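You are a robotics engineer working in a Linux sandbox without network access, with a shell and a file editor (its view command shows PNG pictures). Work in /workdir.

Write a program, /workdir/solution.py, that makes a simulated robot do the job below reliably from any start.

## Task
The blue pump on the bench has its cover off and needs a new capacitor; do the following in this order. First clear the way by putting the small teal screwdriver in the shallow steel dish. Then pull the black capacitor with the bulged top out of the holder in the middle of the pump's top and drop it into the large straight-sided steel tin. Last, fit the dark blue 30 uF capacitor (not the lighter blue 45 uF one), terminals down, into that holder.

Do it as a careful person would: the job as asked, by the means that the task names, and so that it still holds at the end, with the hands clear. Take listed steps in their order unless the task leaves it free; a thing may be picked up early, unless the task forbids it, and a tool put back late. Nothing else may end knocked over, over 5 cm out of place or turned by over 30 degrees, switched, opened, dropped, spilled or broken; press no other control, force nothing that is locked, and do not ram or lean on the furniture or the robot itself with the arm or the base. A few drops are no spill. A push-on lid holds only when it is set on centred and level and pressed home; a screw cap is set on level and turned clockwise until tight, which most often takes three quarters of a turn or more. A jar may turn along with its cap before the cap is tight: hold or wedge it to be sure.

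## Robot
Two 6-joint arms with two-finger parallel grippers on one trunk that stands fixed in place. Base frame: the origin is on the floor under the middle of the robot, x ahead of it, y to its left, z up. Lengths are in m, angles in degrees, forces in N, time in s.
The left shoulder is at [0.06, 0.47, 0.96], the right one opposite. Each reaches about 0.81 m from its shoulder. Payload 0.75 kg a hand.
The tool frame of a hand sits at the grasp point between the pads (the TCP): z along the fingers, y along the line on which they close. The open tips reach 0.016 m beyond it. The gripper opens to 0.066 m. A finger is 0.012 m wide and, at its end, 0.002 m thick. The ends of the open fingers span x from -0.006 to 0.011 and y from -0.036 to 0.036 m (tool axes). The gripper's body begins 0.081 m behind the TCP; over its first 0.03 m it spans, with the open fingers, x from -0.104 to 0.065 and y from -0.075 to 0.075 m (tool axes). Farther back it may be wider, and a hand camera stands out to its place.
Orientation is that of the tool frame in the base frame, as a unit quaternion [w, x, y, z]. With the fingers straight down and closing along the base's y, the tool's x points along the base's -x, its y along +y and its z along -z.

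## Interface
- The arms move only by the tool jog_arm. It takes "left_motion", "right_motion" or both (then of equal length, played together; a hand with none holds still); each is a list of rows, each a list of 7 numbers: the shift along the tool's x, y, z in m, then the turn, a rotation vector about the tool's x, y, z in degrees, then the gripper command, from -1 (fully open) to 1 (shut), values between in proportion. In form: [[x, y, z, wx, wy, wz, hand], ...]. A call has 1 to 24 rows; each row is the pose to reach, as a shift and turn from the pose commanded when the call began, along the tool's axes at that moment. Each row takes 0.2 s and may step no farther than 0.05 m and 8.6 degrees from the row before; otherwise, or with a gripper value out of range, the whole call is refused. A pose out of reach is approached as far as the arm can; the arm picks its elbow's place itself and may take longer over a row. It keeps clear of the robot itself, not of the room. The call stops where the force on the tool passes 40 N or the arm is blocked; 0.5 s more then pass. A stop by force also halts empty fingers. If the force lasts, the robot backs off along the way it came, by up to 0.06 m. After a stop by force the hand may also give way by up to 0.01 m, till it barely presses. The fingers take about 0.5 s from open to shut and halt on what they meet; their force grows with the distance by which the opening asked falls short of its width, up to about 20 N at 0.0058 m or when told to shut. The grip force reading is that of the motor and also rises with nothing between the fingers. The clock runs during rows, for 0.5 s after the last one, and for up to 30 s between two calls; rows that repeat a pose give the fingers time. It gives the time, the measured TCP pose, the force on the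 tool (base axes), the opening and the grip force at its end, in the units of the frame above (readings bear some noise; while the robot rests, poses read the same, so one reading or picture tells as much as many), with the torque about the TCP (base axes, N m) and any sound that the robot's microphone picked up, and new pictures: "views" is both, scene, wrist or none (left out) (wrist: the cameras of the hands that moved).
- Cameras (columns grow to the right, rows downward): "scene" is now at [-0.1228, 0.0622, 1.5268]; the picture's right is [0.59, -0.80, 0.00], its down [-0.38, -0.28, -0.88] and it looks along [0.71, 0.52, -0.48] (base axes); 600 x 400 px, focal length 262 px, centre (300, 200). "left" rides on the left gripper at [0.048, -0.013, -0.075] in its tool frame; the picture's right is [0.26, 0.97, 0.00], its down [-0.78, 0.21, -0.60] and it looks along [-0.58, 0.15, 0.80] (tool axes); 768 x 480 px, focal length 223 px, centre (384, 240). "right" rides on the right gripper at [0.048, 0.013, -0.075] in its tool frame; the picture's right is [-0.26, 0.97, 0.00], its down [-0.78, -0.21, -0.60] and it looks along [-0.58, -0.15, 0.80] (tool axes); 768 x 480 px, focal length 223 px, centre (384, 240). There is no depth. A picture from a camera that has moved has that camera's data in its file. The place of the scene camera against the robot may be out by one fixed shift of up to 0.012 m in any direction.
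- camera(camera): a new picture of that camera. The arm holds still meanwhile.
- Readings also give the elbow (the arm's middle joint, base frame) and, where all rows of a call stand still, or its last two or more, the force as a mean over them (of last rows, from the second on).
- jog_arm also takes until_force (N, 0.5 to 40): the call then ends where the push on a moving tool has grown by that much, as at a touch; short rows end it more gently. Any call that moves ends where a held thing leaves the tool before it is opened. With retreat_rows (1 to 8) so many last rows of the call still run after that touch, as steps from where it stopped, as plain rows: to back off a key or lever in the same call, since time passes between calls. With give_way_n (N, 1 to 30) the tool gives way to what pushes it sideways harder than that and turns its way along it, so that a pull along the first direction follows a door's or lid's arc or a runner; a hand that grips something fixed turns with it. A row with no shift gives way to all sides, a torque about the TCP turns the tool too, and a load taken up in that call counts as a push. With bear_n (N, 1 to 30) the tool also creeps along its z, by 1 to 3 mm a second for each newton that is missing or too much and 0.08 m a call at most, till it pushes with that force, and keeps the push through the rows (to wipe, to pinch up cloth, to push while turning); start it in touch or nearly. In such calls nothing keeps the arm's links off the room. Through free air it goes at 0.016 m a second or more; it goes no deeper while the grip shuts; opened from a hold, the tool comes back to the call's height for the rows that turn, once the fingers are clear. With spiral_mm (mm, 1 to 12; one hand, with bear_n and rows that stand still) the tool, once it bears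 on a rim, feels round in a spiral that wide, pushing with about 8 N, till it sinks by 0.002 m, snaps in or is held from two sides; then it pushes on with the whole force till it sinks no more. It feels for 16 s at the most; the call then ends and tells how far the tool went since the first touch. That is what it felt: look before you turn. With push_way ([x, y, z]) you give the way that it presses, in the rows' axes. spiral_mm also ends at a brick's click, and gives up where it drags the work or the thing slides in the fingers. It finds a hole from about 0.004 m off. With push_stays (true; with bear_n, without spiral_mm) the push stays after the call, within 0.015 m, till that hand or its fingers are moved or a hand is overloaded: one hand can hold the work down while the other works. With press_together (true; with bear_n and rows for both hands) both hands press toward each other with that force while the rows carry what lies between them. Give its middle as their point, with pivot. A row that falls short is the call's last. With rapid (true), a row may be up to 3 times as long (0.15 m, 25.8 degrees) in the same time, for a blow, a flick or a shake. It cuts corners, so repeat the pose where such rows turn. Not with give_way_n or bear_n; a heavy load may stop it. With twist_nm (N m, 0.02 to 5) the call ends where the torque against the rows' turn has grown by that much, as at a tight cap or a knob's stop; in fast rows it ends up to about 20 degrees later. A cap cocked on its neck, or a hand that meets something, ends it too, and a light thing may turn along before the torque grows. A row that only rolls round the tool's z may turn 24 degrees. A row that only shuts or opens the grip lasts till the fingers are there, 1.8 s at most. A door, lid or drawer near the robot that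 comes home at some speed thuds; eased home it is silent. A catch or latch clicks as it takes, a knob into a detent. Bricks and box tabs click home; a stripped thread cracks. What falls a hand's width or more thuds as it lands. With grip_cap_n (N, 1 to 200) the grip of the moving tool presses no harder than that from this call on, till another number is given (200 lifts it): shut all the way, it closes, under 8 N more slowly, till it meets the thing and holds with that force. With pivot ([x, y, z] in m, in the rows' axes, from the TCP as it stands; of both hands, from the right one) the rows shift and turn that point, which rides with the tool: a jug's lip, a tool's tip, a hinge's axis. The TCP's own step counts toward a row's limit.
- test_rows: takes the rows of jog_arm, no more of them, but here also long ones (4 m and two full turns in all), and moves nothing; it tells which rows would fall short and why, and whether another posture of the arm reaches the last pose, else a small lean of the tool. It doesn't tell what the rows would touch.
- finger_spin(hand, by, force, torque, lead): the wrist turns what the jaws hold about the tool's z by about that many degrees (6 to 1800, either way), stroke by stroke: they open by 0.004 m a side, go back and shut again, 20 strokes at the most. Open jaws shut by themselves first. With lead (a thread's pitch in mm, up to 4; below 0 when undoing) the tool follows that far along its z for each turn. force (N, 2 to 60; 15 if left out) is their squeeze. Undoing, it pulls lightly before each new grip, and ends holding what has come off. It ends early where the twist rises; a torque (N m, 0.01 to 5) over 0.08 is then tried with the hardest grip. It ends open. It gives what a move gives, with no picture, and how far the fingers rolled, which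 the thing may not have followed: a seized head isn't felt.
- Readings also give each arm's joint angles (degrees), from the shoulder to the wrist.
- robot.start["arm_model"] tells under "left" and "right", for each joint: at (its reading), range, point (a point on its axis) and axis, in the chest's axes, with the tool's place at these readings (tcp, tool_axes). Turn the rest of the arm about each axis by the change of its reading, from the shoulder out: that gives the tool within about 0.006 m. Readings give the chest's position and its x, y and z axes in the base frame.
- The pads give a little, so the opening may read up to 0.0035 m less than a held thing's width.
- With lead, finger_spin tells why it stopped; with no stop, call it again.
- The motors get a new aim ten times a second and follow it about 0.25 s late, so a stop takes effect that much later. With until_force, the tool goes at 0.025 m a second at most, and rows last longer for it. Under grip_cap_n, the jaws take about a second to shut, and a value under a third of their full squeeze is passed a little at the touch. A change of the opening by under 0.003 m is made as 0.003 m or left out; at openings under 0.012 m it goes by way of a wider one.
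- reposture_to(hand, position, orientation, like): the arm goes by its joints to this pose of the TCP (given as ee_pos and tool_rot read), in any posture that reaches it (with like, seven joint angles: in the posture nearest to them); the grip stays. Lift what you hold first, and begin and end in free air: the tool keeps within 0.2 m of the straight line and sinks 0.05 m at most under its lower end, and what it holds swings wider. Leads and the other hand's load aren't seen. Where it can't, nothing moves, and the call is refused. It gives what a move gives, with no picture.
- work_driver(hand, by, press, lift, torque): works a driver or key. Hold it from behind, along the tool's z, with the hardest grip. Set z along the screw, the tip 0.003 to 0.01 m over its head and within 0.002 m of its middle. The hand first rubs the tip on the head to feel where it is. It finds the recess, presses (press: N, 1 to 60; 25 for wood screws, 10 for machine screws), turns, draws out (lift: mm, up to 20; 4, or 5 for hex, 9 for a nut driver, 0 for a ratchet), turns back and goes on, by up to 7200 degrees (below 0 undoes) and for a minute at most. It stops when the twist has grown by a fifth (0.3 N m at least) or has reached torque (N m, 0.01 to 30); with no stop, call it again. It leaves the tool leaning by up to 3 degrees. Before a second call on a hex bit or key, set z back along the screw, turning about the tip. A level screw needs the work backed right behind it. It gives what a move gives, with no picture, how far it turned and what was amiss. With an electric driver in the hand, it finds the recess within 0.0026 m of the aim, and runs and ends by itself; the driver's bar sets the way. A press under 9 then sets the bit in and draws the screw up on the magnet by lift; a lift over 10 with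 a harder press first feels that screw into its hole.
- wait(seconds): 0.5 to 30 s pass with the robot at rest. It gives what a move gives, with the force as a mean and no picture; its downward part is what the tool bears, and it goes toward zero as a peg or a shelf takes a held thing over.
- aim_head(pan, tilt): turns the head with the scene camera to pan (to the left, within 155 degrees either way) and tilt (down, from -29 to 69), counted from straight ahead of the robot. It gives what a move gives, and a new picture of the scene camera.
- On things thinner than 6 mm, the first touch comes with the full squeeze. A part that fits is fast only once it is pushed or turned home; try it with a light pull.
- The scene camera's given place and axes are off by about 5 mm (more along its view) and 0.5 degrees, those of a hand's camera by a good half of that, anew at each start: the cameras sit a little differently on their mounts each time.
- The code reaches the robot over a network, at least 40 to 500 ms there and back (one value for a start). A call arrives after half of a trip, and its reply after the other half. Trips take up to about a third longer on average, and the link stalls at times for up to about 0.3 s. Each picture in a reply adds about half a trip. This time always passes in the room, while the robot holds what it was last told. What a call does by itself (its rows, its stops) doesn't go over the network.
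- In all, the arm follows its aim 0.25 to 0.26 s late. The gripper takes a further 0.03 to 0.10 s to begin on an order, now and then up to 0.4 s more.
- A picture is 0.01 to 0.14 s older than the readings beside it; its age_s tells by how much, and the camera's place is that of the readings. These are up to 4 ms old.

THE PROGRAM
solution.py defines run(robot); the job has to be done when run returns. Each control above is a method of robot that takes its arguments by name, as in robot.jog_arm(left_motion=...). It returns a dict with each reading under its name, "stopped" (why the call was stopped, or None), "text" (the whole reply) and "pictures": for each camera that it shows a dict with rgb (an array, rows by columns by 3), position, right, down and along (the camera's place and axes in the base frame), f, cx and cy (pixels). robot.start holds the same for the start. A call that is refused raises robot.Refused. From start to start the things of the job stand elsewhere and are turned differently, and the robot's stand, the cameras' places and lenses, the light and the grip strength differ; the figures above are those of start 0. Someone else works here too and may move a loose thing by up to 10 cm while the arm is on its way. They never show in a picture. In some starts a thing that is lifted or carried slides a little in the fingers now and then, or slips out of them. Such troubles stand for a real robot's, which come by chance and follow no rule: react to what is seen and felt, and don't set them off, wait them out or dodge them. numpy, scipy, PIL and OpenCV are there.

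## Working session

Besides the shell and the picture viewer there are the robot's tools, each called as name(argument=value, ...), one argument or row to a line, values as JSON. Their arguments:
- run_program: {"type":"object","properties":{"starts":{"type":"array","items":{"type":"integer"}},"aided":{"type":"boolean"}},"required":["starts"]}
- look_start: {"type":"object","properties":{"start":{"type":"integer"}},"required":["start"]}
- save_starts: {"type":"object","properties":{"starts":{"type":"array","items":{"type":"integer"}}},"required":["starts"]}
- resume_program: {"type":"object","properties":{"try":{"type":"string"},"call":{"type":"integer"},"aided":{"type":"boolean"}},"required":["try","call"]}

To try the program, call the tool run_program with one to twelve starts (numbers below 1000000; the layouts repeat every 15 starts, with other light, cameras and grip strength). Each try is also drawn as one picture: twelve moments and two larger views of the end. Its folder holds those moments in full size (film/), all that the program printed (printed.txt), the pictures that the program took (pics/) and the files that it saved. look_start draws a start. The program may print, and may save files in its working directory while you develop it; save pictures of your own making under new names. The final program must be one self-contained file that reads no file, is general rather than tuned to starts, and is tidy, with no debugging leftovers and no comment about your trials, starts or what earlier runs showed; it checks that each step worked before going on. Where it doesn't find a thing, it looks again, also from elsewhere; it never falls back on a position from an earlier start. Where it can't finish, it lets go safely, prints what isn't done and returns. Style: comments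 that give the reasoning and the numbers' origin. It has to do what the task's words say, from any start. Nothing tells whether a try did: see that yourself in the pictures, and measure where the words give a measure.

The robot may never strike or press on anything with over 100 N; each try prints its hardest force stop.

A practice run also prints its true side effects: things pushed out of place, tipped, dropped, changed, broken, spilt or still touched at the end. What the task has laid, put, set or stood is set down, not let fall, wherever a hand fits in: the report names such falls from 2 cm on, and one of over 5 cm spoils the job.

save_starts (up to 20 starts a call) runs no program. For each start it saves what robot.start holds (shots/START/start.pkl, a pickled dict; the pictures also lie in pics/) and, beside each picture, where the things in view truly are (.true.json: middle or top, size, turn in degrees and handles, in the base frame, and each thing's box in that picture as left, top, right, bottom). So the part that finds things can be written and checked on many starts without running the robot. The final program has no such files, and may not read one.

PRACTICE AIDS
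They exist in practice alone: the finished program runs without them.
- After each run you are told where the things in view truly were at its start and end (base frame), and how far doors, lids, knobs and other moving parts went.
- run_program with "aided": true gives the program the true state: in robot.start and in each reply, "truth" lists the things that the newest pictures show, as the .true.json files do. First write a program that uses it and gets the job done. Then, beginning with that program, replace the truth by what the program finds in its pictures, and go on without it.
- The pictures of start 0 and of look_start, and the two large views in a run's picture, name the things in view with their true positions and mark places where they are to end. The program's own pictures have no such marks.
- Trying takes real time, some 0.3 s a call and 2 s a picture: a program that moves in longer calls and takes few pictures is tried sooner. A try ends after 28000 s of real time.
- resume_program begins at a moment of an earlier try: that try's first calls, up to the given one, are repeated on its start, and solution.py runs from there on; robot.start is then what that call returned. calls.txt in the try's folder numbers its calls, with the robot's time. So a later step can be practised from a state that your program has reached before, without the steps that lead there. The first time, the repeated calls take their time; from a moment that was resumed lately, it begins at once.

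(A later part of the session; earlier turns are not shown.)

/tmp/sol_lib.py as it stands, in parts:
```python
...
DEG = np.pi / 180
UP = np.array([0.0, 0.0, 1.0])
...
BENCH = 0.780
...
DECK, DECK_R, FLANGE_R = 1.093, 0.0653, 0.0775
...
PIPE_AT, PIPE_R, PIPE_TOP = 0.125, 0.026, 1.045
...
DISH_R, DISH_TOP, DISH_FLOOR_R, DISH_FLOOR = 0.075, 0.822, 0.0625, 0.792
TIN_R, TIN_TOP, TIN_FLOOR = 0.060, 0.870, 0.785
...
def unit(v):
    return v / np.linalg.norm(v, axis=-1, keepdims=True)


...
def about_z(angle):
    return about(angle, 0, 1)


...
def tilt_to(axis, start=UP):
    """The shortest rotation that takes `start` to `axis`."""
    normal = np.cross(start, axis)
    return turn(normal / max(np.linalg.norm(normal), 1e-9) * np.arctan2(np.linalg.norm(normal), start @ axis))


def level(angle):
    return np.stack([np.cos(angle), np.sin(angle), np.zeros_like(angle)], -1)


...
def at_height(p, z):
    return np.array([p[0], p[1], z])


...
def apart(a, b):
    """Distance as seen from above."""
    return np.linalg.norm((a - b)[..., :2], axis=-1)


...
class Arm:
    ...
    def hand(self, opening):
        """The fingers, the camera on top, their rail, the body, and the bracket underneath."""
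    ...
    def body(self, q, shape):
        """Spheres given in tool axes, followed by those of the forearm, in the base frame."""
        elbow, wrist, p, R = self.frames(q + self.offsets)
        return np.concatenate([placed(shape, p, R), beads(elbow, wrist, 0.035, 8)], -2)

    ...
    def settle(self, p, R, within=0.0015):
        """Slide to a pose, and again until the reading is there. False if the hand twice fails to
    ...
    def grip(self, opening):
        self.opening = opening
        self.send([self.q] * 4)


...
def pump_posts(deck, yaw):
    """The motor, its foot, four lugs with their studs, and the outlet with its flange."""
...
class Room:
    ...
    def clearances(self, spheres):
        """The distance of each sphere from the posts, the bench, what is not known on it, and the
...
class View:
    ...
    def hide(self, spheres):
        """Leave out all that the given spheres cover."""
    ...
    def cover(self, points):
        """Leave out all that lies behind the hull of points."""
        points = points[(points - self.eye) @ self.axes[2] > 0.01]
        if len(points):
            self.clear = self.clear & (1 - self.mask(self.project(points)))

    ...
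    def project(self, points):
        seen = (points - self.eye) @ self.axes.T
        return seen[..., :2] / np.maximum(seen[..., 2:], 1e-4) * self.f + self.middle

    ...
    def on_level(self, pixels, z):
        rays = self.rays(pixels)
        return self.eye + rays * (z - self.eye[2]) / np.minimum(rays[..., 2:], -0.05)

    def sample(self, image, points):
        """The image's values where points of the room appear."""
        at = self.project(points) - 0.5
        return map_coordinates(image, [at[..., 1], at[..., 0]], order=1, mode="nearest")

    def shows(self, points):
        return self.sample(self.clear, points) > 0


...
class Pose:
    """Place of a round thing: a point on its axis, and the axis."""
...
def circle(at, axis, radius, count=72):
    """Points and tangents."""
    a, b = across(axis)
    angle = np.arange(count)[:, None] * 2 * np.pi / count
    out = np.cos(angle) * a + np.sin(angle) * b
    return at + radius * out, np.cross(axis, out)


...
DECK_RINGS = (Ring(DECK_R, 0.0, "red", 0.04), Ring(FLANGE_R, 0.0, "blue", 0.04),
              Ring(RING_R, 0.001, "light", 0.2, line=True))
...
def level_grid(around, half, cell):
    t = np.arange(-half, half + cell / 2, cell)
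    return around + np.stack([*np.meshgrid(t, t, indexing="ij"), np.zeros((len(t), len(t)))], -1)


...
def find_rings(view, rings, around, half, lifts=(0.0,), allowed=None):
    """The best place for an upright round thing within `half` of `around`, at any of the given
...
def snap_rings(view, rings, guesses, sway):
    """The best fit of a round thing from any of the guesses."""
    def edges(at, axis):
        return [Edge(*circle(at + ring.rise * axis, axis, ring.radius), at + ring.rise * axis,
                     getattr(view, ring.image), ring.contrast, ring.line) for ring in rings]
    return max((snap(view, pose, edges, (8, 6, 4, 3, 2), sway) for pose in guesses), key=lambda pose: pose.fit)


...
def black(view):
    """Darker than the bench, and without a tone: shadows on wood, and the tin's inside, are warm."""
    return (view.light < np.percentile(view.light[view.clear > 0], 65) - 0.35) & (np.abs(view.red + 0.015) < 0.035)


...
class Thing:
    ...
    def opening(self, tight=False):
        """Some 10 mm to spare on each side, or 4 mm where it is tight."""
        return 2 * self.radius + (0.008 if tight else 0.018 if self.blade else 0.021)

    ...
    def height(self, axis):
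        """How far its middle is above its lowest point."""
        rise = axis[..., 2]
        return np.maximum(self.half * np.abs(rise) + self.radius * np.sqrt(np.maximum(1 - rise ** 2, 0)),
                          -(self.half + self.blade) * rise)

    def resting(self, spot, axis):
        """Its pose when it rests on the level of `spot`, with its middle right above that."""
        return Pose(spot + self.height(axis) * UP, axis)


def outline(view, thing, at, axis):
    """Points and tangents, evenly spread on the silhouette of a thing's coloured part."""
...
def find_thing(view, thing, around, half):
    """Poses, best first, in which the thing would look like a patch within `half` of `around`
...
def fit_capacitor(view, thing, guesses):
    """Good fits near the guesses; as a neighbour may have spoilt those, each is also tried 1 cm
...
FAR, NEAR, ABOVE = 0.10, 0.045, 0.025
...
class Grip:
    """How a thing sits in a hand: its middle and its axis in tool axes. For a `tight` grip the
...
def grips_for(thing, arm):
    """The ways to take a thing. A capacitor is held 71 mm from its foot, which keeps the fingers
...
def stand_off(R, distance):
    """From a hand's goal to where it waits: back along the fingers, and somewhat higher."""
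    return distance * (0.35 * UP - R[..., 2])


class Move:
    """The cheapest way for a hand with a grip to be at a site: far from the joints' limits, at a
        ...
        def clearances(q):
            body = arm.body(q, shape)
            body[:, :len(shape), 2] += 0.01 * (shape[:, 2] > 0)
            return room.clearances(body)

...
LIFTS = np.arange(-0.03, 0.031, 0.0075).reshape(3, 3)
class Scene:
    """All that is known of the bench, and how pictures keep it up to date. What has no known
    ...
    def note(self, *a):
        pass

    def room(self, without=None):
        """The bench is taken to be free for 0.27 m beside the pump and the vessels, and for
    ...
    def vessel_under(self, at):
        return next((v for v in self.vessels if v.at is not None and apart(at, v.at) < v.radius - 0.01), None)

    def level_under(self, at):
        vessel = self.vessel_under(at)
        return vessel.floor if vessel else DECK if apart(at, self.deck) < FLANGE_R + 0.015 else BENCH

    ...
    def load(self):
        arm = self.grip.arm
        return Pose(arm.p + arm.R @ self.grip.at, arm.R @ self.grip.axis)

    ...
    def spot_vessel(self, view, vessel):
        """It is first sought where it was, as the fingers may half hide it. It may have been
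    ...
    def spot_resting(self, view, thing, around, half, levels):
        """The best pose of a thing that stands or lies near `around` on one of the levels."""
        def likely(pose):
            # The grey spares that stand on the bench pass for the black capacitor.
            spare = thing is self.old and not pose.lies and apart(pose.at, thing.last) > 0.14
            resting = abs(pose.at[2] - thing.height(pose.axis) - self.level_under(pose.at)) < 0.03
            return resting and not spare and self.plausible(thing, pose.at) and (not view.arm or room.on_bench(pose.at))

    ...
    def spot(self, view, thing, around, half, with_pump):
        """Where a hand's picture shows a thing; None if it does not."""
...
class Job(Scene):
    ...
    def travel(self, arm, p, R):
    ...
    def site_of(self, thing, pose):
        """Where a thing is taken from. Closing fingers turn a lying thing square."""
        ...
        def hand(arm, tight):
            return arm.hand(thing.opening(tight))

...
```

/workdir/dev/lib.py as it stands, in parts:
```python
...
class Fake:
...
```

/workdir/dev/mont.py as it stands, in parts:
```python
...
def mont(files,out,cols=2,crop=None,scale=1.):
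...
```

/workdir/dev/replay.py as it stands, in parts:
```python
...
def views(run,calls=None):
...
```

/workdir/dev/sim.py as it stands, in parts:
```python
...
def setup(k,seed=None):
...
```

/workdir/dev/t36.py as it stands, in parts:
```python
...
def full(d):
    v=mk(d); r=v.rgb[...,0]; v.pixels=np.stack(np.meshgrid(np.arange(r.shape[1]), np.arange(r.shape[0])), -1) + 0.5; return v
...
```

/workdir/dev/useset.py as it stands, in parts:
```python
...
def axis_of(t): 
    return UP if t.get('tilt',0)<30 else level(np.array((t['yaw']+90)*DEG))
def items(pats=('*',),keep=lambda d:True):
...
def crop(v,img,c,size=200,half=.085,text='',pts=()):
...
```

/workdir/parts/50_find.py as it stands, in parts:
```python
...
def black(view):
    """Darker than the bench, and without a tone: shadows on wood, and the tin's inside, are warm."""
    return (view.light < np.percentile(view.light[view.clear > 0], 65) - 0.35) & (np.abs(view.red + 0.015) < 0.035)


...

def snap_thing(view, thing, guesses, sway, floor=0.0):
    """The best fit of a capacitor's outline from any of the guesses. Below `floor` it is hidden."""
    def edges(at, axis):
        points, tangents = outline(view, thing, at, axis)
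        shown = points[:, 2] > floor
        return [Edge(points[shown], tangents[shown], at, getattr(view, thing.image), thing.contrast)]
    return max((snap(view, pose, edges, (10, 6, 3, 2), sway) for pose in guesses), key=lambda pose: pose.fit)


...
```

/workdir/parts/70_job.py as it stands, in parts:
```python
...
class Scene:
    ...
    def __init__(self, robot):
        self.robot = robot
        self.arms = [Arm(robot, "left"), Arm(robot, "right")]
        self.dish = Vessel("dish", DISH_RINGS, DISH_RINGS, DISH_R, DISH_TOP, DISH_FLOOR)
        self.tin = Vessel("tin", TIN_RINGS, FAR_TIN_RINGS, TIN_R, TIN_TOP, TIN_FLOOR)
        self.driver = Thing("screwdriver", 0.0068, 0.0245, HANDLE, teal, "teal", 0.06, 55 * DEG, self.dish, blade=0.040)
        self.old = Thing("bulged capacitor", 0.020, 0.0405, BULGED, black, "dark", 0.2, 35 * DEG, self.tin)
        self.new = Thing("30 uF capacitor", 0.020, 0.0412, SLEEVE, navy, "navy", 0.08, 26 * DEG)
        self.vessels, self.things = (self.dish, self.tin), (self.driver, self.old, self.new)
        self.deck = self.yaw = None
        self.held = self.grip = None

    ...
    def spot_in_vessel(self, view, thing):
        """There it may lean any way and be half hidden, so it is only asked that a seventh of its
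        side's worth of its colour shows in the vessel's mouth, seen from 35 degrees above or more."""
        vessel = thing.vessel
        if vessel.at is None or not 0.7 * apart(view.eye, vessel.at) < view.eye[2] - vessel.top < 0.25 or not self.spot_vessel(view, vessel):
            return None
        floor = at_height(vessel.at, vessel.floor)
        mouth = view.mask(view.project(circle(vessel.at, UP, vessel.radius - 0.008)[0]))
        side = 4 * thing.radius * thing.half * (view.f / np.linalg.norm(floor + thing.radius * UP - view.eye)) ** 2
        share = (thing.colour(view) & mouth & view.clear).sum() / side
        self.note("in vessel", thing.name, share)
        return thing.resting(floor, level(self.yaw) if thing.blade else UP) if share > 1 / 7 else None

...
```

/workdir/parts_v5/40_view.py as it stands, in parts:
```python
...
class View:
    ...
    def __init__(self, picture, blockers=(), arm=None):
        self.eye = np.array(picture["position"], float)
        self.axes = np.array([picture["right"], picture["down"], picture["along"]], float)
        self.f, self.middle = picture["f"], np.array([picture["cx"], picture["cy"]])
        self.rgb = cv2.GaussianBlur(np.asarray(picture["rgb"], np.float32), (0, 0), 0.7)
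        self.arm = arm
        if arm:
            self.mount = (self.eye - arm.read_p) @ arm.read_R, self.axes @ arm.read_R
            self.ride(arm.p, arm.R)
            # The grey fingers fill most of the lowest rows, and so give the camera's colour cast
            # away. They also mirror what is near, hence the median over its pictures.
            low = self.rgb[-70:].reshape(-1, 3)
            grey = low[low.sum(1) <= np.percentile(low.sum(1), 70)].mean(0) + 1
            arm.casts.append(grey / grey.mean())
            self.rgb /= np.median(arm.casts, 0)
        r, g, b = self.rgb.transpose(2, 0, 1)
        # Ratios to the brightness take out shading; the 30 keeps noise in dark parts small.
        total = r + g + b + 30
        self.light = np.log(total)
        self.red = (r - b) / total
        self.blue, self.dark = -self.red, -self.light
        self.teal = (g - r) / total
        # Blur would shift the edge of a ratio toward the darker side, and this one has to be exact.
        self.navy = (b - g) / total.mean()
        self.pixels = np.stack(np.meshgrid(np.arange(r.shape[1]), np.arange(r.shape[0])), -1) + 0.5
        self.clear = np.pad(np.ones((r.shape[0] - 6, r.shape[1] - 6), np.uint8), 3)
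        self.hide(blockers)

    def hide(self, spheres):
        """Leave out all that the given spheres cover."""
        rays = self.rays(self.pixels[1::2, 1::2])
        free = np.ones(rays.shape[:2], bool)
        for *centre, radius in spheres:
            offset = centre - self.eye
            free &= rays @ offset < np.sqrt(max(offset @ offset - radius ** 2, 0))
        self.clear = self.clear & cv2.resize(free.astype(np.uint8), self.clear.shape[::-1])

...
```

```bash
cd /workdir && cat > /tmp/e.py <<'EOF'
from dev.ed import sub
sub('40','''        self.blue, self.dark = -self.red, -self.light
''','''        self.blue, self.dark = -self.red, -self.light
''')
sub('40','''        self.hide(blockers)

''','''        self.hide(blockers)
        # The black sleeve shines as bright as the wood, but is known by its slate tone: (blue - green)
        # is 0.02 of its brightness, against -0.02 on wood and tin, 0 on steel and 0.06 on paint and rag.
        tone, green = cv2.GaussianBlur(np.dstack([(b - g) / total, self.teal]), (0, 0), 1).transpose(2, 0, 1)
        glare = np.maximum(self.light - np.percentile(self.light, 75) + 0.3, 0)
        off = np.max([0.02 - tone, tone - 0.045, 2 * green - 0.064], 0).clip(0) + 0.008 * glare
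        self.slate = np.maximum(1 - off / 0.035, 0)
        self.soot = self.slate + 0.5 * self.dark

''')
sub('50','''    """Darker than the bench, and without a tone: shadows on wood, and the tin's inside, are warm."""
    return (view.light < np.percentile(view.light[view.clear > 0], 65) - 0.35) & (np.abs(view.red + 0.015) < 0.035)
''','''    return view.slate > 0.6
''')
sub('50','''def snap_thing(view''','''def stands_out(view, thing, at, axis):
    """How much more of the black capacitor's tone there is just inside its outline than just outside."""
    def mean(offsets, least):
        points = at + np.array(offsets)
        seen = view.shows(points)
        return (view.sample(view.slate, points) * seen).sum(0) / np.maximum(seen.sum(0), least * len(offsets))

    sight = unit(at - view.eye)
    side = unit(np.cross(axis, sight))
    fore, side = np.cross(sight, side), thing.radius * side
    end = thing.half * axis + thing.radius * np.abs(sight @ axis)[..., None] * fore
    along = np.linspace(-0.85, 0.85, 5) * thing.half
    inside = [t * axis + s * side for t in along for s in (-0.8, 0, 0.8)] + [way * (end - 0.006 * fore) for way in (1, -1)]
    outside = [t * axis + s * side for t in along for s in (-1.25, 1.25)]
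    outside += [way * (end + 0.007 * fore) + s * side for way in (1, -1) for s in (-0.5, 0.5)]
    return mean(inside, 0.75) - mean(outside, 0.1)


def find_black(view, thing, around, half):
    """As find_thing, for the black capacitor. Print and gloss break its patch up, and steel runs
    into it, so every place and heading is tried."""
    grid = level_grid(around, half, 0.004).reshape(-1, 3)
    grid = grid[(view.sample(view.slate * view.clear, grid + 0.03 * UP) > 0.5) & (apart(grid, view.eye) < 0.35)]
    found = []
    for axes in (UP[None], level(np.arange(18) * 10 * DEG)):
        scores = np.array([stands_out(view, thing, grid + thing.height(axis) * UP, axis) for axis in axes])
        while scores.max(initial=0) > 0.3:
            k, cell = np.unravel_index(scores.argmax(), scores.shape)
            found.append(Pose(grid[cell] + thing.height(axes[k]) * UP, axes[k], scores[k, cell]))
            scores[:, apart(grid, grid[cell]) < 0.04] = 0
    return found


def snap_thing(view''')
sub('70','black, "dark", 0.2, 35 * DEG','black, "soot", 0.3, 35 * DEG')
EOF
python3 /tmp/e.py; python3 -m dev.mkset 024_start9 022_start4 022_start8 022_start9 022_start10 022_start13 2>&1 | tail -3; rm -f sets/022* sets/024*
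cat > dev/t49.py <<'EOF'
"""old cap: holder / load fits with dark and soot, on recorded pictures (poses from the trace)."""
from dev.replay import *
import re,glob
R={k:[] for k in('hd','hs','ld','ls')}; dif={'h':[],'l':[]}
for run in sorted(glob.glob('runs/02[1-6]_*')):
    N={}; off={}
    for l in open(run+'/trace.txt'):
        w=l.split()
        if len(w)<3 or not w[0].isdigit(): continue
        V=[np.array(x.split(),float) for x in re.findall(r'\[([^\]]*)\]',l)]; i=int(w[0])
        if w[1]=='deck' and float(w[2])>.55: N.setdefault(i,{})['deck']=V
        if w[1]=='holder' and w[2]=='bulged' and float(w[4])>.6: N.setdefault(i,{})['h']=V
        if w[1]=='load': N.setdefault(i,{})['l']=V,float(w[2])
        if w[1]=='in' and w[3]=='bulged': break
    ks=[i for i in N if 'h' in N[i] or 'l' in N[i]][:7]
    for v in views(run,ks):
        n=N[v.i]; arm=v.arm; job=Scene(Fake(pickle.load(open('shots/0/start.pkl','rb')))); th=job.old
        if 'l' in n: (at,ax),f=n['l']; g=[Pose(arm.p+arm.R@at+.003*UP,arm.R@unit(ax))]; fl=DECK if g[0].at[2]<1.14 and g[0].at[2]>1.09 else 0; k='l'
        else:
            de=snap_rings(v,DECK_RINGS,[find_rings(v,DECK_RINGS,n['deck'][0],.03,l) for l in LIFTS],2*DEG); g=[Pose(de.at-.0035*de.axis,de.axis)]; fl=de.at[2]+.003; k='h'
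        P=[]
        for im,c,s in(('dark',.2,'d'),('soot',.3,'s')):
            th.image,th.contrast=im,c; p=snap_thing(v,th,g,2*DEG,fl); R[k+s].append(p.fit); P.append(p)
        dif[k].append((P[1].at-P[0].at)@arm.R*1e3)
for k in R: print(k,len(R[k]),np.percentile(R[k],(0,5,25,50)))
for k in dif: print(k,np.mean(dif[k],0),np.std(dif[k],0))
EOF
python3 -m dev.t49
```

```text
022_start9 29
022_start10 22
022_start13 32
hd 84 [0.4  0.73 0.85 0.91]
hs 84 [0.16 0.75 0.86 0.91]
ld 45 [0.42 0.5  0.68 0.81]
ls 45 [0.44 0.47 0.59 0.7 ]
h [-0.14  0.11  0.99] [1.55 0.38 1.13]
l [ 0.1  -0.08 -0.07] [1.09 0.64 1.15]
```

```bash
cd /workdir && cat > /tmp/e.py <<'EOF'
from dev.ed import sub
sub('70','black, "soot", 0.3, 35 * DEG','black, "dark", 0.2, 35 * DEG')
sub('00','from dataclasses import dataclass, field','from dataclasses import dataclass, field, replace')
sub('50','''def top_way(view''','''def fit_black(view, thing, guesses):
    """Fits near the guesses, with either end as the top; edges and tone count alike. Where it
    rests, its shadow is as dark as itself, so the edges are taken from both as well."""
    sooty = replace(thing, image="soot", contrast=0.3)
    poses = [snap_thing(view, sooty, [Pose(guess.at, way * guess.axis)], 2 * DEG)
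             for guess in guesses for way in (1, -1)[:1 + guess.lies]]
    return [Pose(pose.at, pose.axis, (pose.fit + stands_out(view, thing, pose.at, pose.axis)) / 2) for pose in poses]


def top_way(view''')
sub('70','''            # The grey spares that stand on the bench pass for the black capacitor.
            spare = thing is self.old and not pose.lies and apart(pose.at, thing.last) > 0.14
''','''            # The grey one among the spares, which stand 0.18 m farther back than the pump, passes for black.
            spare = thing is self.old and (pose.at - self.deck) @ room.back > 0.14
''')
sub('70','''        poses = [pose for z in levels for pose in find_thing(view, thing, at_height(around, z), half)
                 if self.level_under(pose.at) == z and likely(pose)]
        poses = sorted(poses, key=lambda pose: 0.4 * apart(pose.at, around) - pose.fit)[:3]
''','''        find, fit = (find_black, fit_black) if thing is self.old else (find_thing, fit_capacitor)
        poses = [pose for z in levels for pose in find(view, thing, at_height(around, z), half)
                 if self.level_under(pose.at) == z and likely(pose)]
        poses = sorted(poses, key=lambda pose: 0.4 * apart(pose.at, around) - pose.fit)[:4]
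''')
sub('70','''            poses = list(filter(likely, fit_capacitor(view, thing, poses + [thing.pose] * bool(thing.pose))))
        pose = max(poses, key=lambda pose: pose.fit, default=None)
        self.note(thing.name, len(poses), pose)
        if pose is None or pose.fit < 0.6:
            return None
''','''            poses = list(filter(likely, fit(view, thing, poses + [thing.pose] * bool(thing.pose))))
        pose = max(poses, key=lambda pose: pose.fit, default=None)
        self.note(thing.name, len(poses), pose)
        # Seen from very near, the black one mirrors the wood; less will do where it is known to be.
        if pose is None or pose.fit < (0.35 if thing is self.old and thing.pose and apart(pose.at, around) < 0.02 else 0.6):
            return None
''')
sub('70','''        noise = (9, 0.002, 9 if pose.lies else 1.5 * DEG) if thing.pose else (9, 9, 9)
''','''        noise = (9, 0.002, 9 if pose.lies else 1.5 * DEG) if thing.pose and pose.fit > 0.7 else (9, 9, 9)
''')
EOF
python3 /tmp/e.py; cat > dev/t50.py <<'EOF'
"""spot() of the old cap on the labelled sets"""
from dev.useset import *
import time
def fallen(d): t=d['T'][OLD]; return t['centre'][2]<.87 and d['o'][d['side']+'_gripper_width']>.05
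rng=np.random.default_rng(0); tt=[]
for job,v,d in items(sys.argv[1:] or ('*',),keep=fallen):
    t=d['T'][OLD]; c=np.array(t['centre']); dist=np.linalg.norm(c-v.eye); th=job.old; N=[]
    job.note=lambda *a:N.append(a); job.learn=lambda view,pose,h,n:view.on_level(view.project(pose.at),h)
    intin=job.vessel_under(c) is job.tin; vis=dist<.42 and v.shows(outline(v,th,c,axis_of(t))[0]).mean()>.7
    def tell(p):
        fit=[a[2].fit for a in N if len(a)==3 and isinstance(a[2],Pose)]; sh=[a[2] for a in N if a[0]=='in vessel']; N.clear()
        s=('f%.2f'%fit[-1] if fit else '')+(' share %.2f'%sh[0] if sh else '')
        if p is None: return 'none '+s
        return '%s %dmm %ddeg '%('ok' if apart(p.at,c)<.03 else 'FALSE',apart(p.at,c)*1e3,np.arccos(min(abs(p.axis@axis_of(t)),1))/DEG)+s
    t0=time.process_time(); a=tell(job.spot(v,th,at_height(c+rng.normal(size=3)*.05,.9),.7,False)); tt.append(time.process_time()-t0); b=''
    if vis and not intin:
        th.pose=Pose(c+rng.normal(size=3)*.004,axis_of(t)); b=tell(job.spot(v,th,th.pose.at,.14,False))
    if vis or not a.startswith('none') or 'share' in a and float(a.split()[-1])>.02: print(v.tag,'d%.2f'%dist,'tin'*intin+'dish'*(job.vessel_under(c) is job.dish),'vis'*int(vis),'|',a,'|',b)
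print(np.mean(tt),np.max(tt))
EOF
python3 -m dev.t50
```

```text
25/10:59 d0.57   | FALSE 97mm 25deg f0.73 | 
25/10:64 d0.55   | ok 13mm 2deg f0.61 | 
25/10:67 d0.25   | ok 17mm 90deg f0.73 | 
25/10:69 d0.21   | ok 8mm 0deg f0.63 | 
25/10:92 d0.56   | FALSE 107mm 0deg f0.69 | 
25/10:131 d0.27   | none f0.25 share 0.03 | 
25/13:86 d0.27 dish vis | none f0.42 share 0.00 | ok 20mm 0deg f0.45 share 0.00
25/6:60 d0.59   | FALSE 323mm 90deg f0.70 | 
25/6:65 d0.57   | ok 25mm 26deg f0.63 | 
25/7:63 d0.23  vis | ok 18mm 0deg f0.87 | ok 13mm 1deg f0.88
25/7:65 d0.17  vis | ok 14mm 0deg f0.81 | ok 19mm 0deg f0.81
25/7:67 d0.13  vis | ok 22mm 0deg f0.70 | ok 16mm 0deg f0.70
25/7:92 d0.27 tin vis | ok 27mm 0deg  share 1.12 | 
25/7:94 d0.28 tin  | FALSE 35mm 0deg  share 1.56 | 
25/7:111 d0.28 tin  | FALSE 35mm 0deg  share 0.59 | 
25/7:120 d0.39 tin vis | none  | 
26/0:54 d0.57   | ok 4mm 0deg f0.70 | 
26/0:71 d0.28  vis | ok 2mm 1deg f0.81 | ok 2mm 1deg f0.83
26/0:120 d0.29  vis | ok 6mm 1deg f0.90 share 0.00 | ok 6mm 1deg f0.90 share 0.00
26/0:141 d0.45   | ok 4mm 1deg f0.87 | 
26/0:143 d0.40  vis | ok 5mm 0deg f0.81 | ok 5mm 0deg f0.81
26/0:148 d0.22  vis | ok 5mm 1deg f0.82 | ok 5mm 0deg f0.83
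26/0:219 d0.49   | ok 12mm 1deg f0.92 | 
26/1:53 d0.26  vis | ok 5mm 0deg f0.64 | ok 5mm 0deg f0.65
26/1:59 d0.50   | ok 1mm 0deg f0.94 | 
26/1:64 d0.24  vis | ok 4mm 0deg f0.68 | ok 4mm 0deg f0.69
26/1:81 d0.24  vis | ok 3mm 0deg f0.73 | ok 3mm 0deg f0.73
26/1:98 d0.52   | FALSE 197mm 90deg f0.62 | 
26/1:103 d0.49   | ok 3mm 0deg f0.93 | 
26/1:106 d0.23  vis | ok 5mm 0deg f0.87 | ok 5mm 0deg f0.87
26/1:114 d0.41  vis | ok 11mm 0deg f0.93 share 0.00 | ok 11mm 0deg f0.93 share 0.00
26/1:119 d0.18  vis | ok 5mm 0deg f0.74 | ok 5mm 0deg f0.74
26/1:154 d0.19  vis | ok 5mm 0deg f0.89 | ok 5mm 0deg f0.89
26/1:197 d0.36  vis | ok 20mm 0deg f0.66 | ok 6mm 0deg f0.69
26/1:199 d0.42  vis | ok 3mm 0deg f0.68 | ok 3mm 0deg f0.68
26/1:203 d0.48   | ok 5mm 0deg f0.96 | 
26/1:316 d0.23  vis | none f0.49 | ok 12mm 0deg f0.65
26/1:320 d0.11  vis | ok 17mm 0deg f0.67 | ok 17mm 0deg f0.65
26/1:353 d0.40  vis | ok 12mm 0deg f0.89 | ok 12mm 0deg f0.89
26/1:355 d0.37  vis | ok 10mm 0deg f0.84 | ok 10mm 0deg f0.84
26/1:395 d0.25   | ok 22mm 90deg f0.62 | 
26/1:400 d0.28  vis | ok 9mm 6deg f0.79 | ok 9mm 6deg f0.79
26/1:442 d0.51   | ok 8mm 0deg f0.70 | 
26/10:57 d0.32  vis | ok 6mm 1deg f0.90 share 0.00 | ok 6mm 1deg f0.90 share 0.00
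26/10:60 d0.23  vis | ok 10mm 0deg f0.72 | ok 10mm 0deg f0.69
26/10:62 d0.16  vis | ok 11mm 0deg f0.84 | ok 11mm 0deg f0.83
26/10:64 d0.12  vis | ok 11mm 1deg f0.77 | ok 10mm 1deg f0.77
26/10:82 d0.28 tin vis | ok 29mm 0deg  share 0.79 | 
26/12:85 d0.26 dish vis | none f0.54 share 0.00 | ok 2mm 3deg f0.54 share 0.00
26/12:90 d0.25 dish vis | none f0.43 share 0.00 | none f0.38
26/12:114 d0.25 dish vis | none f0.47 share 0.00 | ok 5mm 5deg f0.47 share 0.00
26/3:82 d0.30  vis | ok 9mm 0deg f0.91 share 0.00 | ok 9mm 0deg f0.91 share 0.00
26/3:85 d0.22  vis | ok 8mm 2deg f0.86 | ok 8mm 1deg f0.86
26/3:89 d0.17  vis | ok 6mm 1deg f0.72 | ok 13mm 1deg f0.76
26/3:91 d0.13  vis | none f0.60 | ok 7mm 0deg f0.60
26/6:58 d0.26 dish vis | ok 5mm 1deg f0.80 share 0.00 | ok 5mm 1deg f0.80 share 0.00
26/6:61 d0.23 dish vis | ok 6mm 2deg f0.74 | ok 6mm 2deg f0.74
26/6:64 d0.16 dish vis | ok 5mm 1deg f0.68 | ok 5mm 1deg f0.68
26/6:66 d0.13 dish vis | none f0.54 | ok 6mm 1deg f0.54
26/6:75 d0.57 dish  | ok 4mm 0deg f0.61 | 
26/6:80 d0.59 dish  | FALSE 363mm 90deg f0.69 | 
26/6:88 d0.26 dish vis | ok 4mm 0deg f0.79 share 0.00 | ok 4mm 0deg f0.79 share 0.00
26/6:101 d0.22 dish vis | none f0.40 | ok 4mm 0deg f0.54
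1.0293621149579821 2.659980680000004
```

```bash
cd /workdir && cat > dev/t51.py <<'EOF'
"""best false fit of the old cap in the dish, and near the camera"""
from dev.useset import *
A=[];B=[]; ims=[]
for job,v,d in items(keep=lambda d:d['o'][d['side']+'_gripper_width']>.05):
    t=d['T'][OLD]; c=np.array(t['centre']); th=job.old; N=[]
    job.note=lambda *a:N.append(a); job.learn=lambda view,pose,h,n:view.on_level(view.project(pose.at),h)
    pipe = job.deck + level(job.yaw + np.pi / 2) * PIPE_AT
    for at, radius, top in ((job.deck, FLANGE_R, DECK), (pipe, PIPE_R, PIPE_TOP)):
        v.cover(np.vstack([circle(at_height(at, z), UP, radius)[0] for z in (BENCH + 0.06, top)]))
    if job.vessel_under(c) is not job.dish:
        job.spot_resting(v,th,job.dish.at,.07,[DISH_FLOOR]); p=N[-1][2]
        if p: A.append((round(p.fit,2),v.tag,round(np.linalg.norm(p.at-v.eye),2)))
    job.spot_resting(v,th,job.deck,.7,[BENCH,TIN_FLOOR]); p=N[-1][2]
    if p and apart(p.at,c)>.05:
        B.append((round(p.fit,2),v.tag,round(np.linalg.norm(p.at-v.eye),2)))
        if p.fit>.5: ims.append(crop(v,v.rgb,p.at,150,text='%s %.2f'%(v.tag,p.fit),pts=[(outline(v,th,p.at,p.axis)[0][::4],(255,255,0))]))
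f=lambda L:' '.join('%.2f(%s d%.2f)'%x for x in sorted(L)[::-1][:14])
print(f(A)); print(f(B)); mont(ims,'/workdir/pics/m.png',cols=9)
EOF
python3 -m dev.t51
```

```text
0.44(25/10:40 d0.44) 0.42(26/1:98 d0.61) 0.41(25/6:55 d0.57) 0.41(25/13:40 d0.43) 0.39(25/7:111 d0.23) 0.38(26/12:60 d0.19) 0.38(26/10:38 d0.54) 0.37(26/10:84 d0.25) 0.37(26/10:82 d0.40) 0.37(26/10:43 d0.46) 0.37(25/10:92 d0.58) 0.37(25/10:87 d0.55) 0.37(25/10:38 d0.47) 0.36(26/10:5 d0.58)
0.73(25/10:59 d0.61) 0.70(25/6:60 d0.54) 0.69(26/6:80 d0.53) 0.68(26/3:67 d0.40) 0.68(25/10:92 d0.60) 0.67(26/12:10 d0.54) 0.67(25/10:35 d0.57) 0.66(26/1:98 d0.54) 0.66(25/7:5 d0.58) 0.65(26/6:5 d0.54) 0.65(26/3:60 d0.56) 0.65(26/0:7 d0.52) 0.64(26/3:19 d0.52) 0.62(25/10:7 d0.57)
```

View /workdir/pics/m.png

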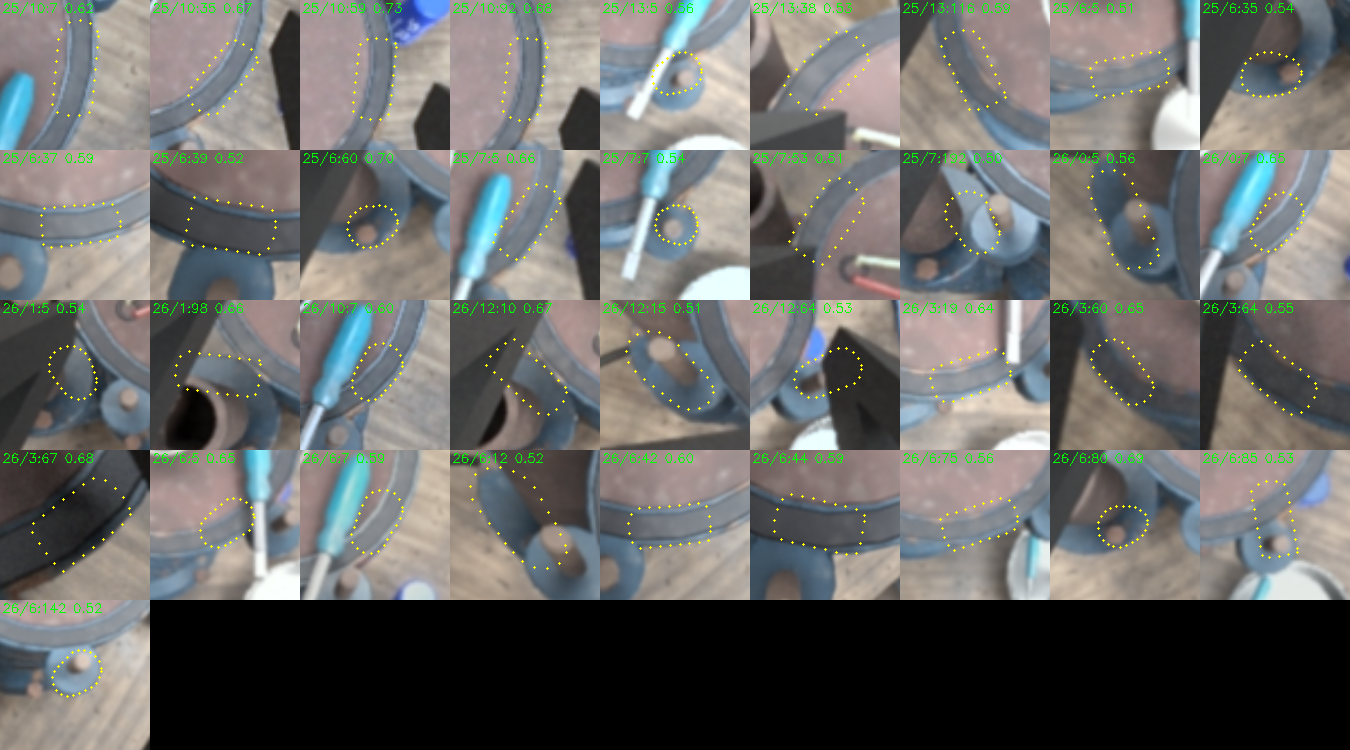

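```bash
cd /workdir && cat > /tmp/e.py <<'EOF'
from dev.ed import sub
sub('70','''        pipe = self.deck + level((self.yaw or 0.0) + np.pi / 2) * PIPE_AT
        for at, radius, top in ((self.deck, FLANGE_R, DECK), (pipe, PIPE_R, PIPE_TOP)):
            view.cover(np.vstack([circle(at_height(at, z), UP, radius)[0] for z in (BENCH + 0.06, top)]))
''','''        for *at, radius, top, foot, _ in pump_posts(self.deck, self.yaw or 0.0):
            view.cover(np.vstack([circle(at_height(at, z), UP, radius + 0.003)[0] for z in (max(foot, BENCH + 0.08), top)]))
''')
sub('70','''        # Seen from very near, the black one mirrors the wood; less will do where it is known to be.
        if pose is None or pose.fit < (0.35 if thing is self.old and thing.pose and apart(pose.at, around) < 0.02 else 0.6):
            return None
''','''        if pose is None:
            return None
        # The black one stands out less from steel, and from very near, where it mirrors the wood.
        faint = thing is self.old and (self.vessel_under(pose.at) or np.linalg.norm(pose.at - view.eye) < 0.2)
        if pose.fit < (0.42 if faint else 0.6):
            return None
''')
EOF
python3 /tmp/e.py; sed -i 's/a=tell(job.spot(v,th,at_height(c+rng.normal(size=3)\*.05,.9),.7,False))/a=tell(job.spot(v,th,at_height(c+rng.normal(size=3)*.05,.9),.7,wp))/; s/    intin=job.vessel_under/    wp=False\n    if v.eye[2]>DECK+.05:\n        with suppress(Trouble): job.learn=lambda *a:Scene.learn(job,*a); job.see_deck(v); wp=True\n    intin=job.vessel_under/' dev/t50.py; python3 -m dev.t50 | grep -E "FALSE|none|90deg|^[0-9]\."
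```

```text
25/10:67 d0.25   | ok 17mm 90deg f0.73 | 
25/10:131 d0.27   | none f0.25 share 0.03 | 
25/13:80 d0.55 dish  | FALSE 33mm 50deg f0.44 | 
25/7:94 d0.28 tin  | FALSE 35mm 0deg  share 1.56 | 
25/7:111 d0.28 tin  | FALSE 35mm 0deg  share 0.59 | 
25/7:120 d0.39 tin vis | none  | 
25/7:153 d0.59 tin  | FALSE 557mm 0deg f0.43 | 
26/0:58 d0.53   | ok 26mm 90deg f0.79 | 
26/0:219 d0.49   | FALSE 33mm 1deg f0.92 | 
26/1:316 d0.23  vis | none f0.45 | ok 12mm 0deg f0.65
26/1:395 d0.25   | ok 22mm 90deg f0.62 | 
26/10:87 d0.26 tin  | FALSE 168mm 90deg f0.47 | 
26/12:90 d0.25 dish vis | none f0.43 share 0.00 | none f0.38
26/6:95 d0.30 dish  | FALSE 37mm 40deg f0.50 share 0.00 | 
26/6:101 d0.22 dish vis | none f0.40 | ok 4mm 0deg f0.54
1.0689939832857147 2.7040029590000074
```

```bash
cd /workdir && python3 - <<'EOF'
from dev.ed import sub
sub('70','''        if vessel.at is None or not 0.7 * apart(view.eye, vessel.at) < view.eye[2] - vessel.top < 0.25 or not self.spot_vessel(view, vessel):
            return None
''','''        if (vessel.at is None or not 0.7 * apart(view.eye, vessel.at) < view.eye[2] - vessel.top < 0.25
                or view.shows(circle(vessel.at, UP, vessel.radius)[0]).mean() < 0.4 or not self.spot_vessel(view, vessel)):
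            return None
''')
EOF
(V=1 python3 -m dev.mc nb 5 0 7 10 13 > /tmp/a.txt &  V=1 python3 -m dev.mc nb 5 1 2 6 9 > /tmp/b.txt; wait); cat /tmp/a.txt /tmp/b.txt
```

```text
0 uv [  85 -321] hd -40 gap 121 l hold -0.020  pitch 90 2.6+1.3 relay 20s
0 uv [  37 -233] hd -106 gap 79 l hold 0.026  pitch 62 2.2+0.6  22s
0 uv [-152  133] hd -125 gap 73 l hold 0.026  pitch 58 3.0+0.6  15s
0 uv [-165  -57] hd -39 gap 51 l hold 0.026  pitch 62 5.3+0.6  15s
0 uv [ -41 -147] hd 149 gap 22 l hold -0.021  pitch 73 3.9+1.3 relay 18s
7 uv [-122   62] hd -11 gap 3 l hold -0.020  pitch 75 3.0+1.4 relay 14s
7 uv [-143   41] hd 58 gap 31 l hold 0.026  pitch 61 5.1+1.0  15s
7 uv [-176   70] hd -156 gap 61 l hold 0.027  pitch 68 4.3+2.6  14s
7 uv [  63 -140] hd 85 gap 22 l hold -0.021  pitch 74 4.0+1.5 relay 17s
7 uv [-198  -45] hd -126 gap 53 l hold 0.026  pitch 62 2.1+0.6  14s
10 uv [  51 -245] hd 34 gap 56 l hold -0.019  pitch 73 3.4+2.7 relay 3s
10 uv [  31 -284] hd -136 gap 64 l hold 0.029  pitch 73 4.1+1.3 relay 3s
10 uv [-181   54] hd 74 gap 76 l hold 0.026  pitch 66 2.9+1.0  5s
10 uv [ -37 -292] hd -101 gap 10 l hold 0.031 tight pitch 62 4.7+4.8 relay 5s
10 uv [  -1 -149] hd -73 gap 16 NONE 5s
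13 uv [  36 -238] hd -42 gap 37 l hold 0.030  pitch 74 3.7+1.4 relay 7s
13 uv [-163    3] hd 79 gap 47 l hold 0.026  pitch 62 3.2+0.6  9s
13 uv [-83 136] hd 77 gap 15 NONE 10s
13 uv [   8 -113] hd 0 gap 0 NONE 7s
13 uv [-81 118] hd -113 gap 5 l hold 0.024  pitch 44 4.7+1.4 relay 7s
3 of 20
1 uv [  85 -321] hd 4 gap 115 r hold -0.016  pitch 65 2.1+1.3 relay 12s
1 uv [-77 -98] hd 117 gap 4 NONE 18s
1 uv [  37 -233] hd -61 gap 72 r hold 0.027  pitch 68 3.5+3.1  15s
1 uv [-121   13] hd -106 gap 6 l hold 0.026  pitch 58 4.7+0.6  11s
1 uv [-152  133] hd -80 gap 73 l hold 0.026  pitch 62 5.4+0.6  9s
2 uv [-165  -57] hd 5 gap 40 l hold -0.020  pitch 90 2.1+2.0 relay 20s
2 uv [-122   62] hd 33 gap 14 l hold -0.014  pitch 49 1.5+0.8 relay 11s
2 uv [-143   41] hd 103 gap 26 l hold 0.026  pitch 66 2.2+1.0  10s
2 uv [-176   70] hd -111 gap 76 l hold 0.026  pitch 62 3.0+0.6  8s
2 uv [  63 -140] hd 130 gap 20 NONE 2s
6 uv [-198  -45] hd -81 gap 55 l hold 0.026  pitch 66 4.3+1.0  11s
6 uv [  51 -245] hd 79 gap 73 NONE 3s
6 uv [  31 -284] hd -91 gap 64 r hold 0.026  pitch 58 3.0+0.9 relay 9s
6 uv [-181   54] hd 119 gap 61 l hold 0.026  pitch 62 2.6+0.6  7s
6 uv [  -4 -163] hd 81 gap 9 NONE 6s
9 uv [ -37 -292] hd -56 gap 34 l hold -0.017  pitch 70 2.2+1.3 relay 19s
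9 uv [  -1 -149] hd -28 gap 27 l hold 0.032  pitch 70 3.3+1.3 relay 10s
9 uv [-106  -83] hd -66 gap 11 l hold -0.014  pitch 45 5.3+1.4 relay 13s
9 uv [  36 -238] hd 2 gap 75 l hold -0.015  pitch 58 2.6+1.1 relay 13s
9 uv [ -42 -318] hd 96 gap 11 l hold 0.026  pitch 62 2.7+0.7  20s
4 of 20
```

```bash
cd /workdir && cat > /tmp/e.py <<'EOF'
from dev.ed import sub
sub('60','''        self.roll = tilt_to(unit(self.axis * [1, 0, 1]), self.axis)

''','''        self.roll = tilt_to(unit(self.axis * [1, 0, 1]), self.axis)

    def tcp(self, pose, R):
        """Where a hand with the axes R takes a thing. If it is askew, the pads are still centred on it."""
        return pose.at - R @ self.at - (self.at @ self.axis) * (pose.axis - R @ self.axis)

''')
sub('60','''    by its whole length."""''','''    by its whole length. `found` is the pose of a thing that is to be taken."""''')
sub('60','''    final: bool = False

    def tcp(self, thing, grip, R):
''','''    final: bool = False
    found: Pose = None

    def tcp(self, thing, grip, R):
        if self.found:
            return grip.tcp(self.found, R)
''')
sub('70','''(0, -10, 10, -20, 20), banks=(0, -15, 15, -30, 30))''','''np.arange(-32, 33, 8), banks=np.arange(-36, 37, 12))''')
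sub('70','''max(rim - spot[2], 0.03)))''','''max(rim - spot[2], 0.03), found=pose))''')
sub('70','''self.travel(arm, thing.pose.at - R @ grip.at + stand_off(R, FAR), R)''','''self.travel(arm, grip.tcp(thing.pose, R) + stand_off(R, FAR), R)''')
sub('70','''self.travel(arm, thing.pose.at - R @ grip.at + stand_off(R, NEAR), R)''','''self.travel(arm, grip.tcp(thing.pose, R) + stand_off(R, NEAR), R)''')
sub('70','''arm.settle(before.at - R @ grip.at + stand_off(R, distance), R, 0.003)''','''arm.settle(grip.tcp(before, R) + stand_off(R, distance), R, 0.003)''')
sub('70','''        p = thing.pose.at - R @ grip.at
''','''        p = grip.tcp(thing.pose, R)
''')
sub('70','''Grip(arm, (thing.pose.at - arm.p) @ arm.R, grip.axis)
        self.lift''','''Grip(arm, grip.at + (p - arm.p) @ arm.R * [1, 0, 1], grip.axis)
        self.lift''')
EOF
python3 /tmp/e.py; grep -n "Pose" parts/40_view.py | head -3
(V=1 python3 -m dev.mc nb 5 0 7 10 13 > /tmp/a.txt &  V=1 python3 -m dev.mc nb 5 1 2 6 9 > /tmp/b.txt; wait); cat /tmp/a.txt /tmp/b.txt | grep -E "NONE| of "
```

```text
90:class Pose:
152:            return Pose(pose.at, pose.axis, 0.0)
162:    return Pose(at, axis, fit)
10 uv [  -1 -149] hd -73 gap 16 NONE 8s
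13 uv [   8 -113] hd 0 gap 0 NONE 7s
2 of 20
1 uv [-77 -98] hd 117 gap 4 NONE 20s
2 uv [  63 -140] hd 130 gap 20 NONE 4s
6 uv [  51 -245] hd 79 gap 73 NONE 4s
6 uv [  -4 -163] hd 81 gap 9 NONE 6s
9 uv [-106  -83] hd -66 gap 11 NONE 20s
5 of 20
```

```bash
cd /workdir && cat > dev/t52.py <<'EOF'
from dev.sim import *
k,u,v,hd=map(int,sys.argv[2:6]); job,r=setup(k); th={'d':job.driver,'o':job.old,'n':job.new}[sys.argv[1]]
if th is not job.driver: job.driver.pose=job.driver.resting(at_height(job.dish.at,DISH_FLOOR),level(np.array(0.)))
if th is job.new: job.old.pose=job.old.resting(at_height(job.tin.at,TIN_FLOOR),UP)
th.pose=th.resting(at_height(job.deck+about_z(job.yaw)@[u/1e3,v/1e3,0],BENCH),level(job.yaw+hd*DEG))
print('at',th.pose.at,'dish',about_z(-job.yaw)@(job.dish.at-job.deck),'tin',about_z(-job.yaw)@(job.tin.at-job.deck),[apart(a.shoulder,th.pose.at).round(2) for a in job.arms],job.arms[0].upper,job.arms[0].fore,job.arms[0].wrist)
src=job.site_of(th,th.pose); full=job.room(); nf=ok=0
for arm in job.arms:
    for g in grips_for(th,arm):
        m=Move(th,g,src,arm.q)
        if np.isfinite(m.cost):
            nf+=1; sh=arm.hand(th.opening(g.tight)); m.fit(full,sh)
            if np.isfinite(m.cost): ok+=1; print(arm.side,'pitch %d'%(g.pitch/DEG),g.tight,'cost %.1f'%m.cost,'hold %.3f'%(-g.at@g.axis))
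            elif nf%6==0:
                q=np.array([o[1] for o in m.options]); b=arm.body(q,sh); c=full.clearances(b); j=c.min((1,2)).argmax(); s,i=np.unravel_index(c[j].argmin(),c[j].shape)
                print('   no',arm.side,'pitch %d'%(g.pitch/DEG),g.tight,len(q),'gap %.3f'%c[j].min(),'stage',s,'part',np.round(sh[i]*1e3) if i<len(sh) else 'arm','at',np.round(about_z(-job.yaw)@(b[j,s,i,:3]-at_height(job.deck,BENCH))*1e3))
print(nf,ok)
EOF
python3 -m dev.t52 n 6 51 -245 79 | tail -15; python3 -m dev.t52 n 10 -1 -149 -73 | tail -12; python3 -m dev.t52 n 2 63 -140 130 | tail -12;
```

```text
   no right pitch -68 True 10 gap -0.036 stage 0 part [ -82.    0. -120.   32.] at [ -29. -340.   -4.]
   no right pitch -59 False 6 gap -0.021 stage 0 part [ -82.    0. -120.   32.] at [ -38. -330.   11.]
   no right pitch -56 True 7 gap -0.010 stage 0 part [ -82.    0. -120.   32.] at [ -28. -343.   22.]
   no right pitch -48 False 3 gap -0.004 stage 0 part [ -0. -34.  13.   3.] at [  33. -201.   -1.]
right pitch -48 False cost 3.0 hold -0.024
right pitch -48 True cost 4.1 hold -0.028
right pitch -44 False cost 2.5 hold -0.024
   no right pitch -44 True 4 gap -0.002 stage 0 part [ -7.  32. -13.   6.] at [  75. -245.   41.]
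right pitch -40 False cost 2.8 hold -0.023
   no right pitch -36 False 1 gap -0.010 stage 0 part [ -0. -34.  13.   3.] at [  36. -207.   -7.]
right pitch -36 False cost 3.2 hold -0.023
right pitch -32 False cost 4.0 hold -0.023
   no right pitch -32 True 11 gap 0.002 stage 0 part [ 8. 30. -4.  5.] at [  73. -271.   40.]
right pitch -28 False cost 4.9 hold -0.023
62 8
   no left pitch 24 True 17 gap -0.005 stage 0 part [  9.  32. -13.   6.] at [ -37. -155.   15.]
   no left pitch 116 True 2 gap -0.027 stage 0 part [ -82.    0. -120.   32.] at [ -31. -280.    5.]
   no left pitch 124 True 5 gap -0.013 stage 2 part [ -82.    0. -120.   32.] at [ -57. -313.   63.]
   no left pitch 132 False 7 gap -0.006 stage 1 part [ -7. -39. -13.   6.] at [ -42. -148.   38.]
   no left pitch 136 True 8 gap -0.005 stage 0 part [ 10. -34. -21.   8.] at [ -47. -139.   31.]
   no left pitch 144 False 11 gap -0.005 stage 0 part [ -7. -39. -13.   6.] at [ -42. -152.   11.]
   no left pitch 148 True 12 gap -0.004 stage 0 part [-10. -34. -21.   8.] at [ -42. -156.   32.]
   no left pitch 156 False 18 gap -0.004 stage 0 part [ -7. -39. -13.   6.] at [ -47. -139.   22.]
   no left pitch 160 True 21 gap -0.005 stage 0 part [ -7.  32. -13.   6.] at [  23. -154.   37.]
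   no left pitch 168 False 27 gap -0.006 stage 0 part [-10. -40. -21.   8.] at [ -51. -141.   32.]
   no left pitch 172 True 30 gap -0.005 stage 0 part [-10. -34. -21.   8.] at [ -48. -146.   32.]
196 0
   no left pitch 28 False 10 gap -0.012 stage 0 part [  7. -34.  13.   3.] at [  59. -166.   -9.]
   no left pitch 104 True 46 gap -0.053 stage 0 part [ -82.    0. -120.   32.] at [-40. -62. -21.]
   no left pitch 112 False 49 gap -0.038 stage 3 part [ -82.    0. -120.   32.] at [-46. -74.  49.]
   no left pitch 116 True 48 gap -0.030 stage 1 part [-15. -58. -97.  18.] at [ -7. -81. 102.]
   no left pitch 124 False 39 gap -0.020 stage 0 part [ -82.    0. -120.   32.] at [-57. -88.  19.]
   no left pitch 128 True 38 gap -0.014 stage 0 part [-15. -58. -97.  18.] at [  1. -97.  96.]
   no left pitch 136 False 37 gap -0.022 stage 3 part [ -82.    0. -120.   32.] at [-54. -88.  99.]
   no left pitch 140 True 32 gap -0.022 stage 1 part [ -82.    0. -120.   32.] at [-55. -87.  91.]
   no left pitch 148 False 12 gap -0.055 stage 4 part [-15. -58. -97.  18.] at [  9. -39. 216.]
   no left pitch 152 True 9 gap -0.064 stage 2 part [ -82.    0. -120.   32.] at [-28. -36. 147.]
   no left pitch 160 False 2 gap -0.062 stage 0 part [ -82.    0. -120.   32.] at [ -8. -54.  90.]
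77 0
```

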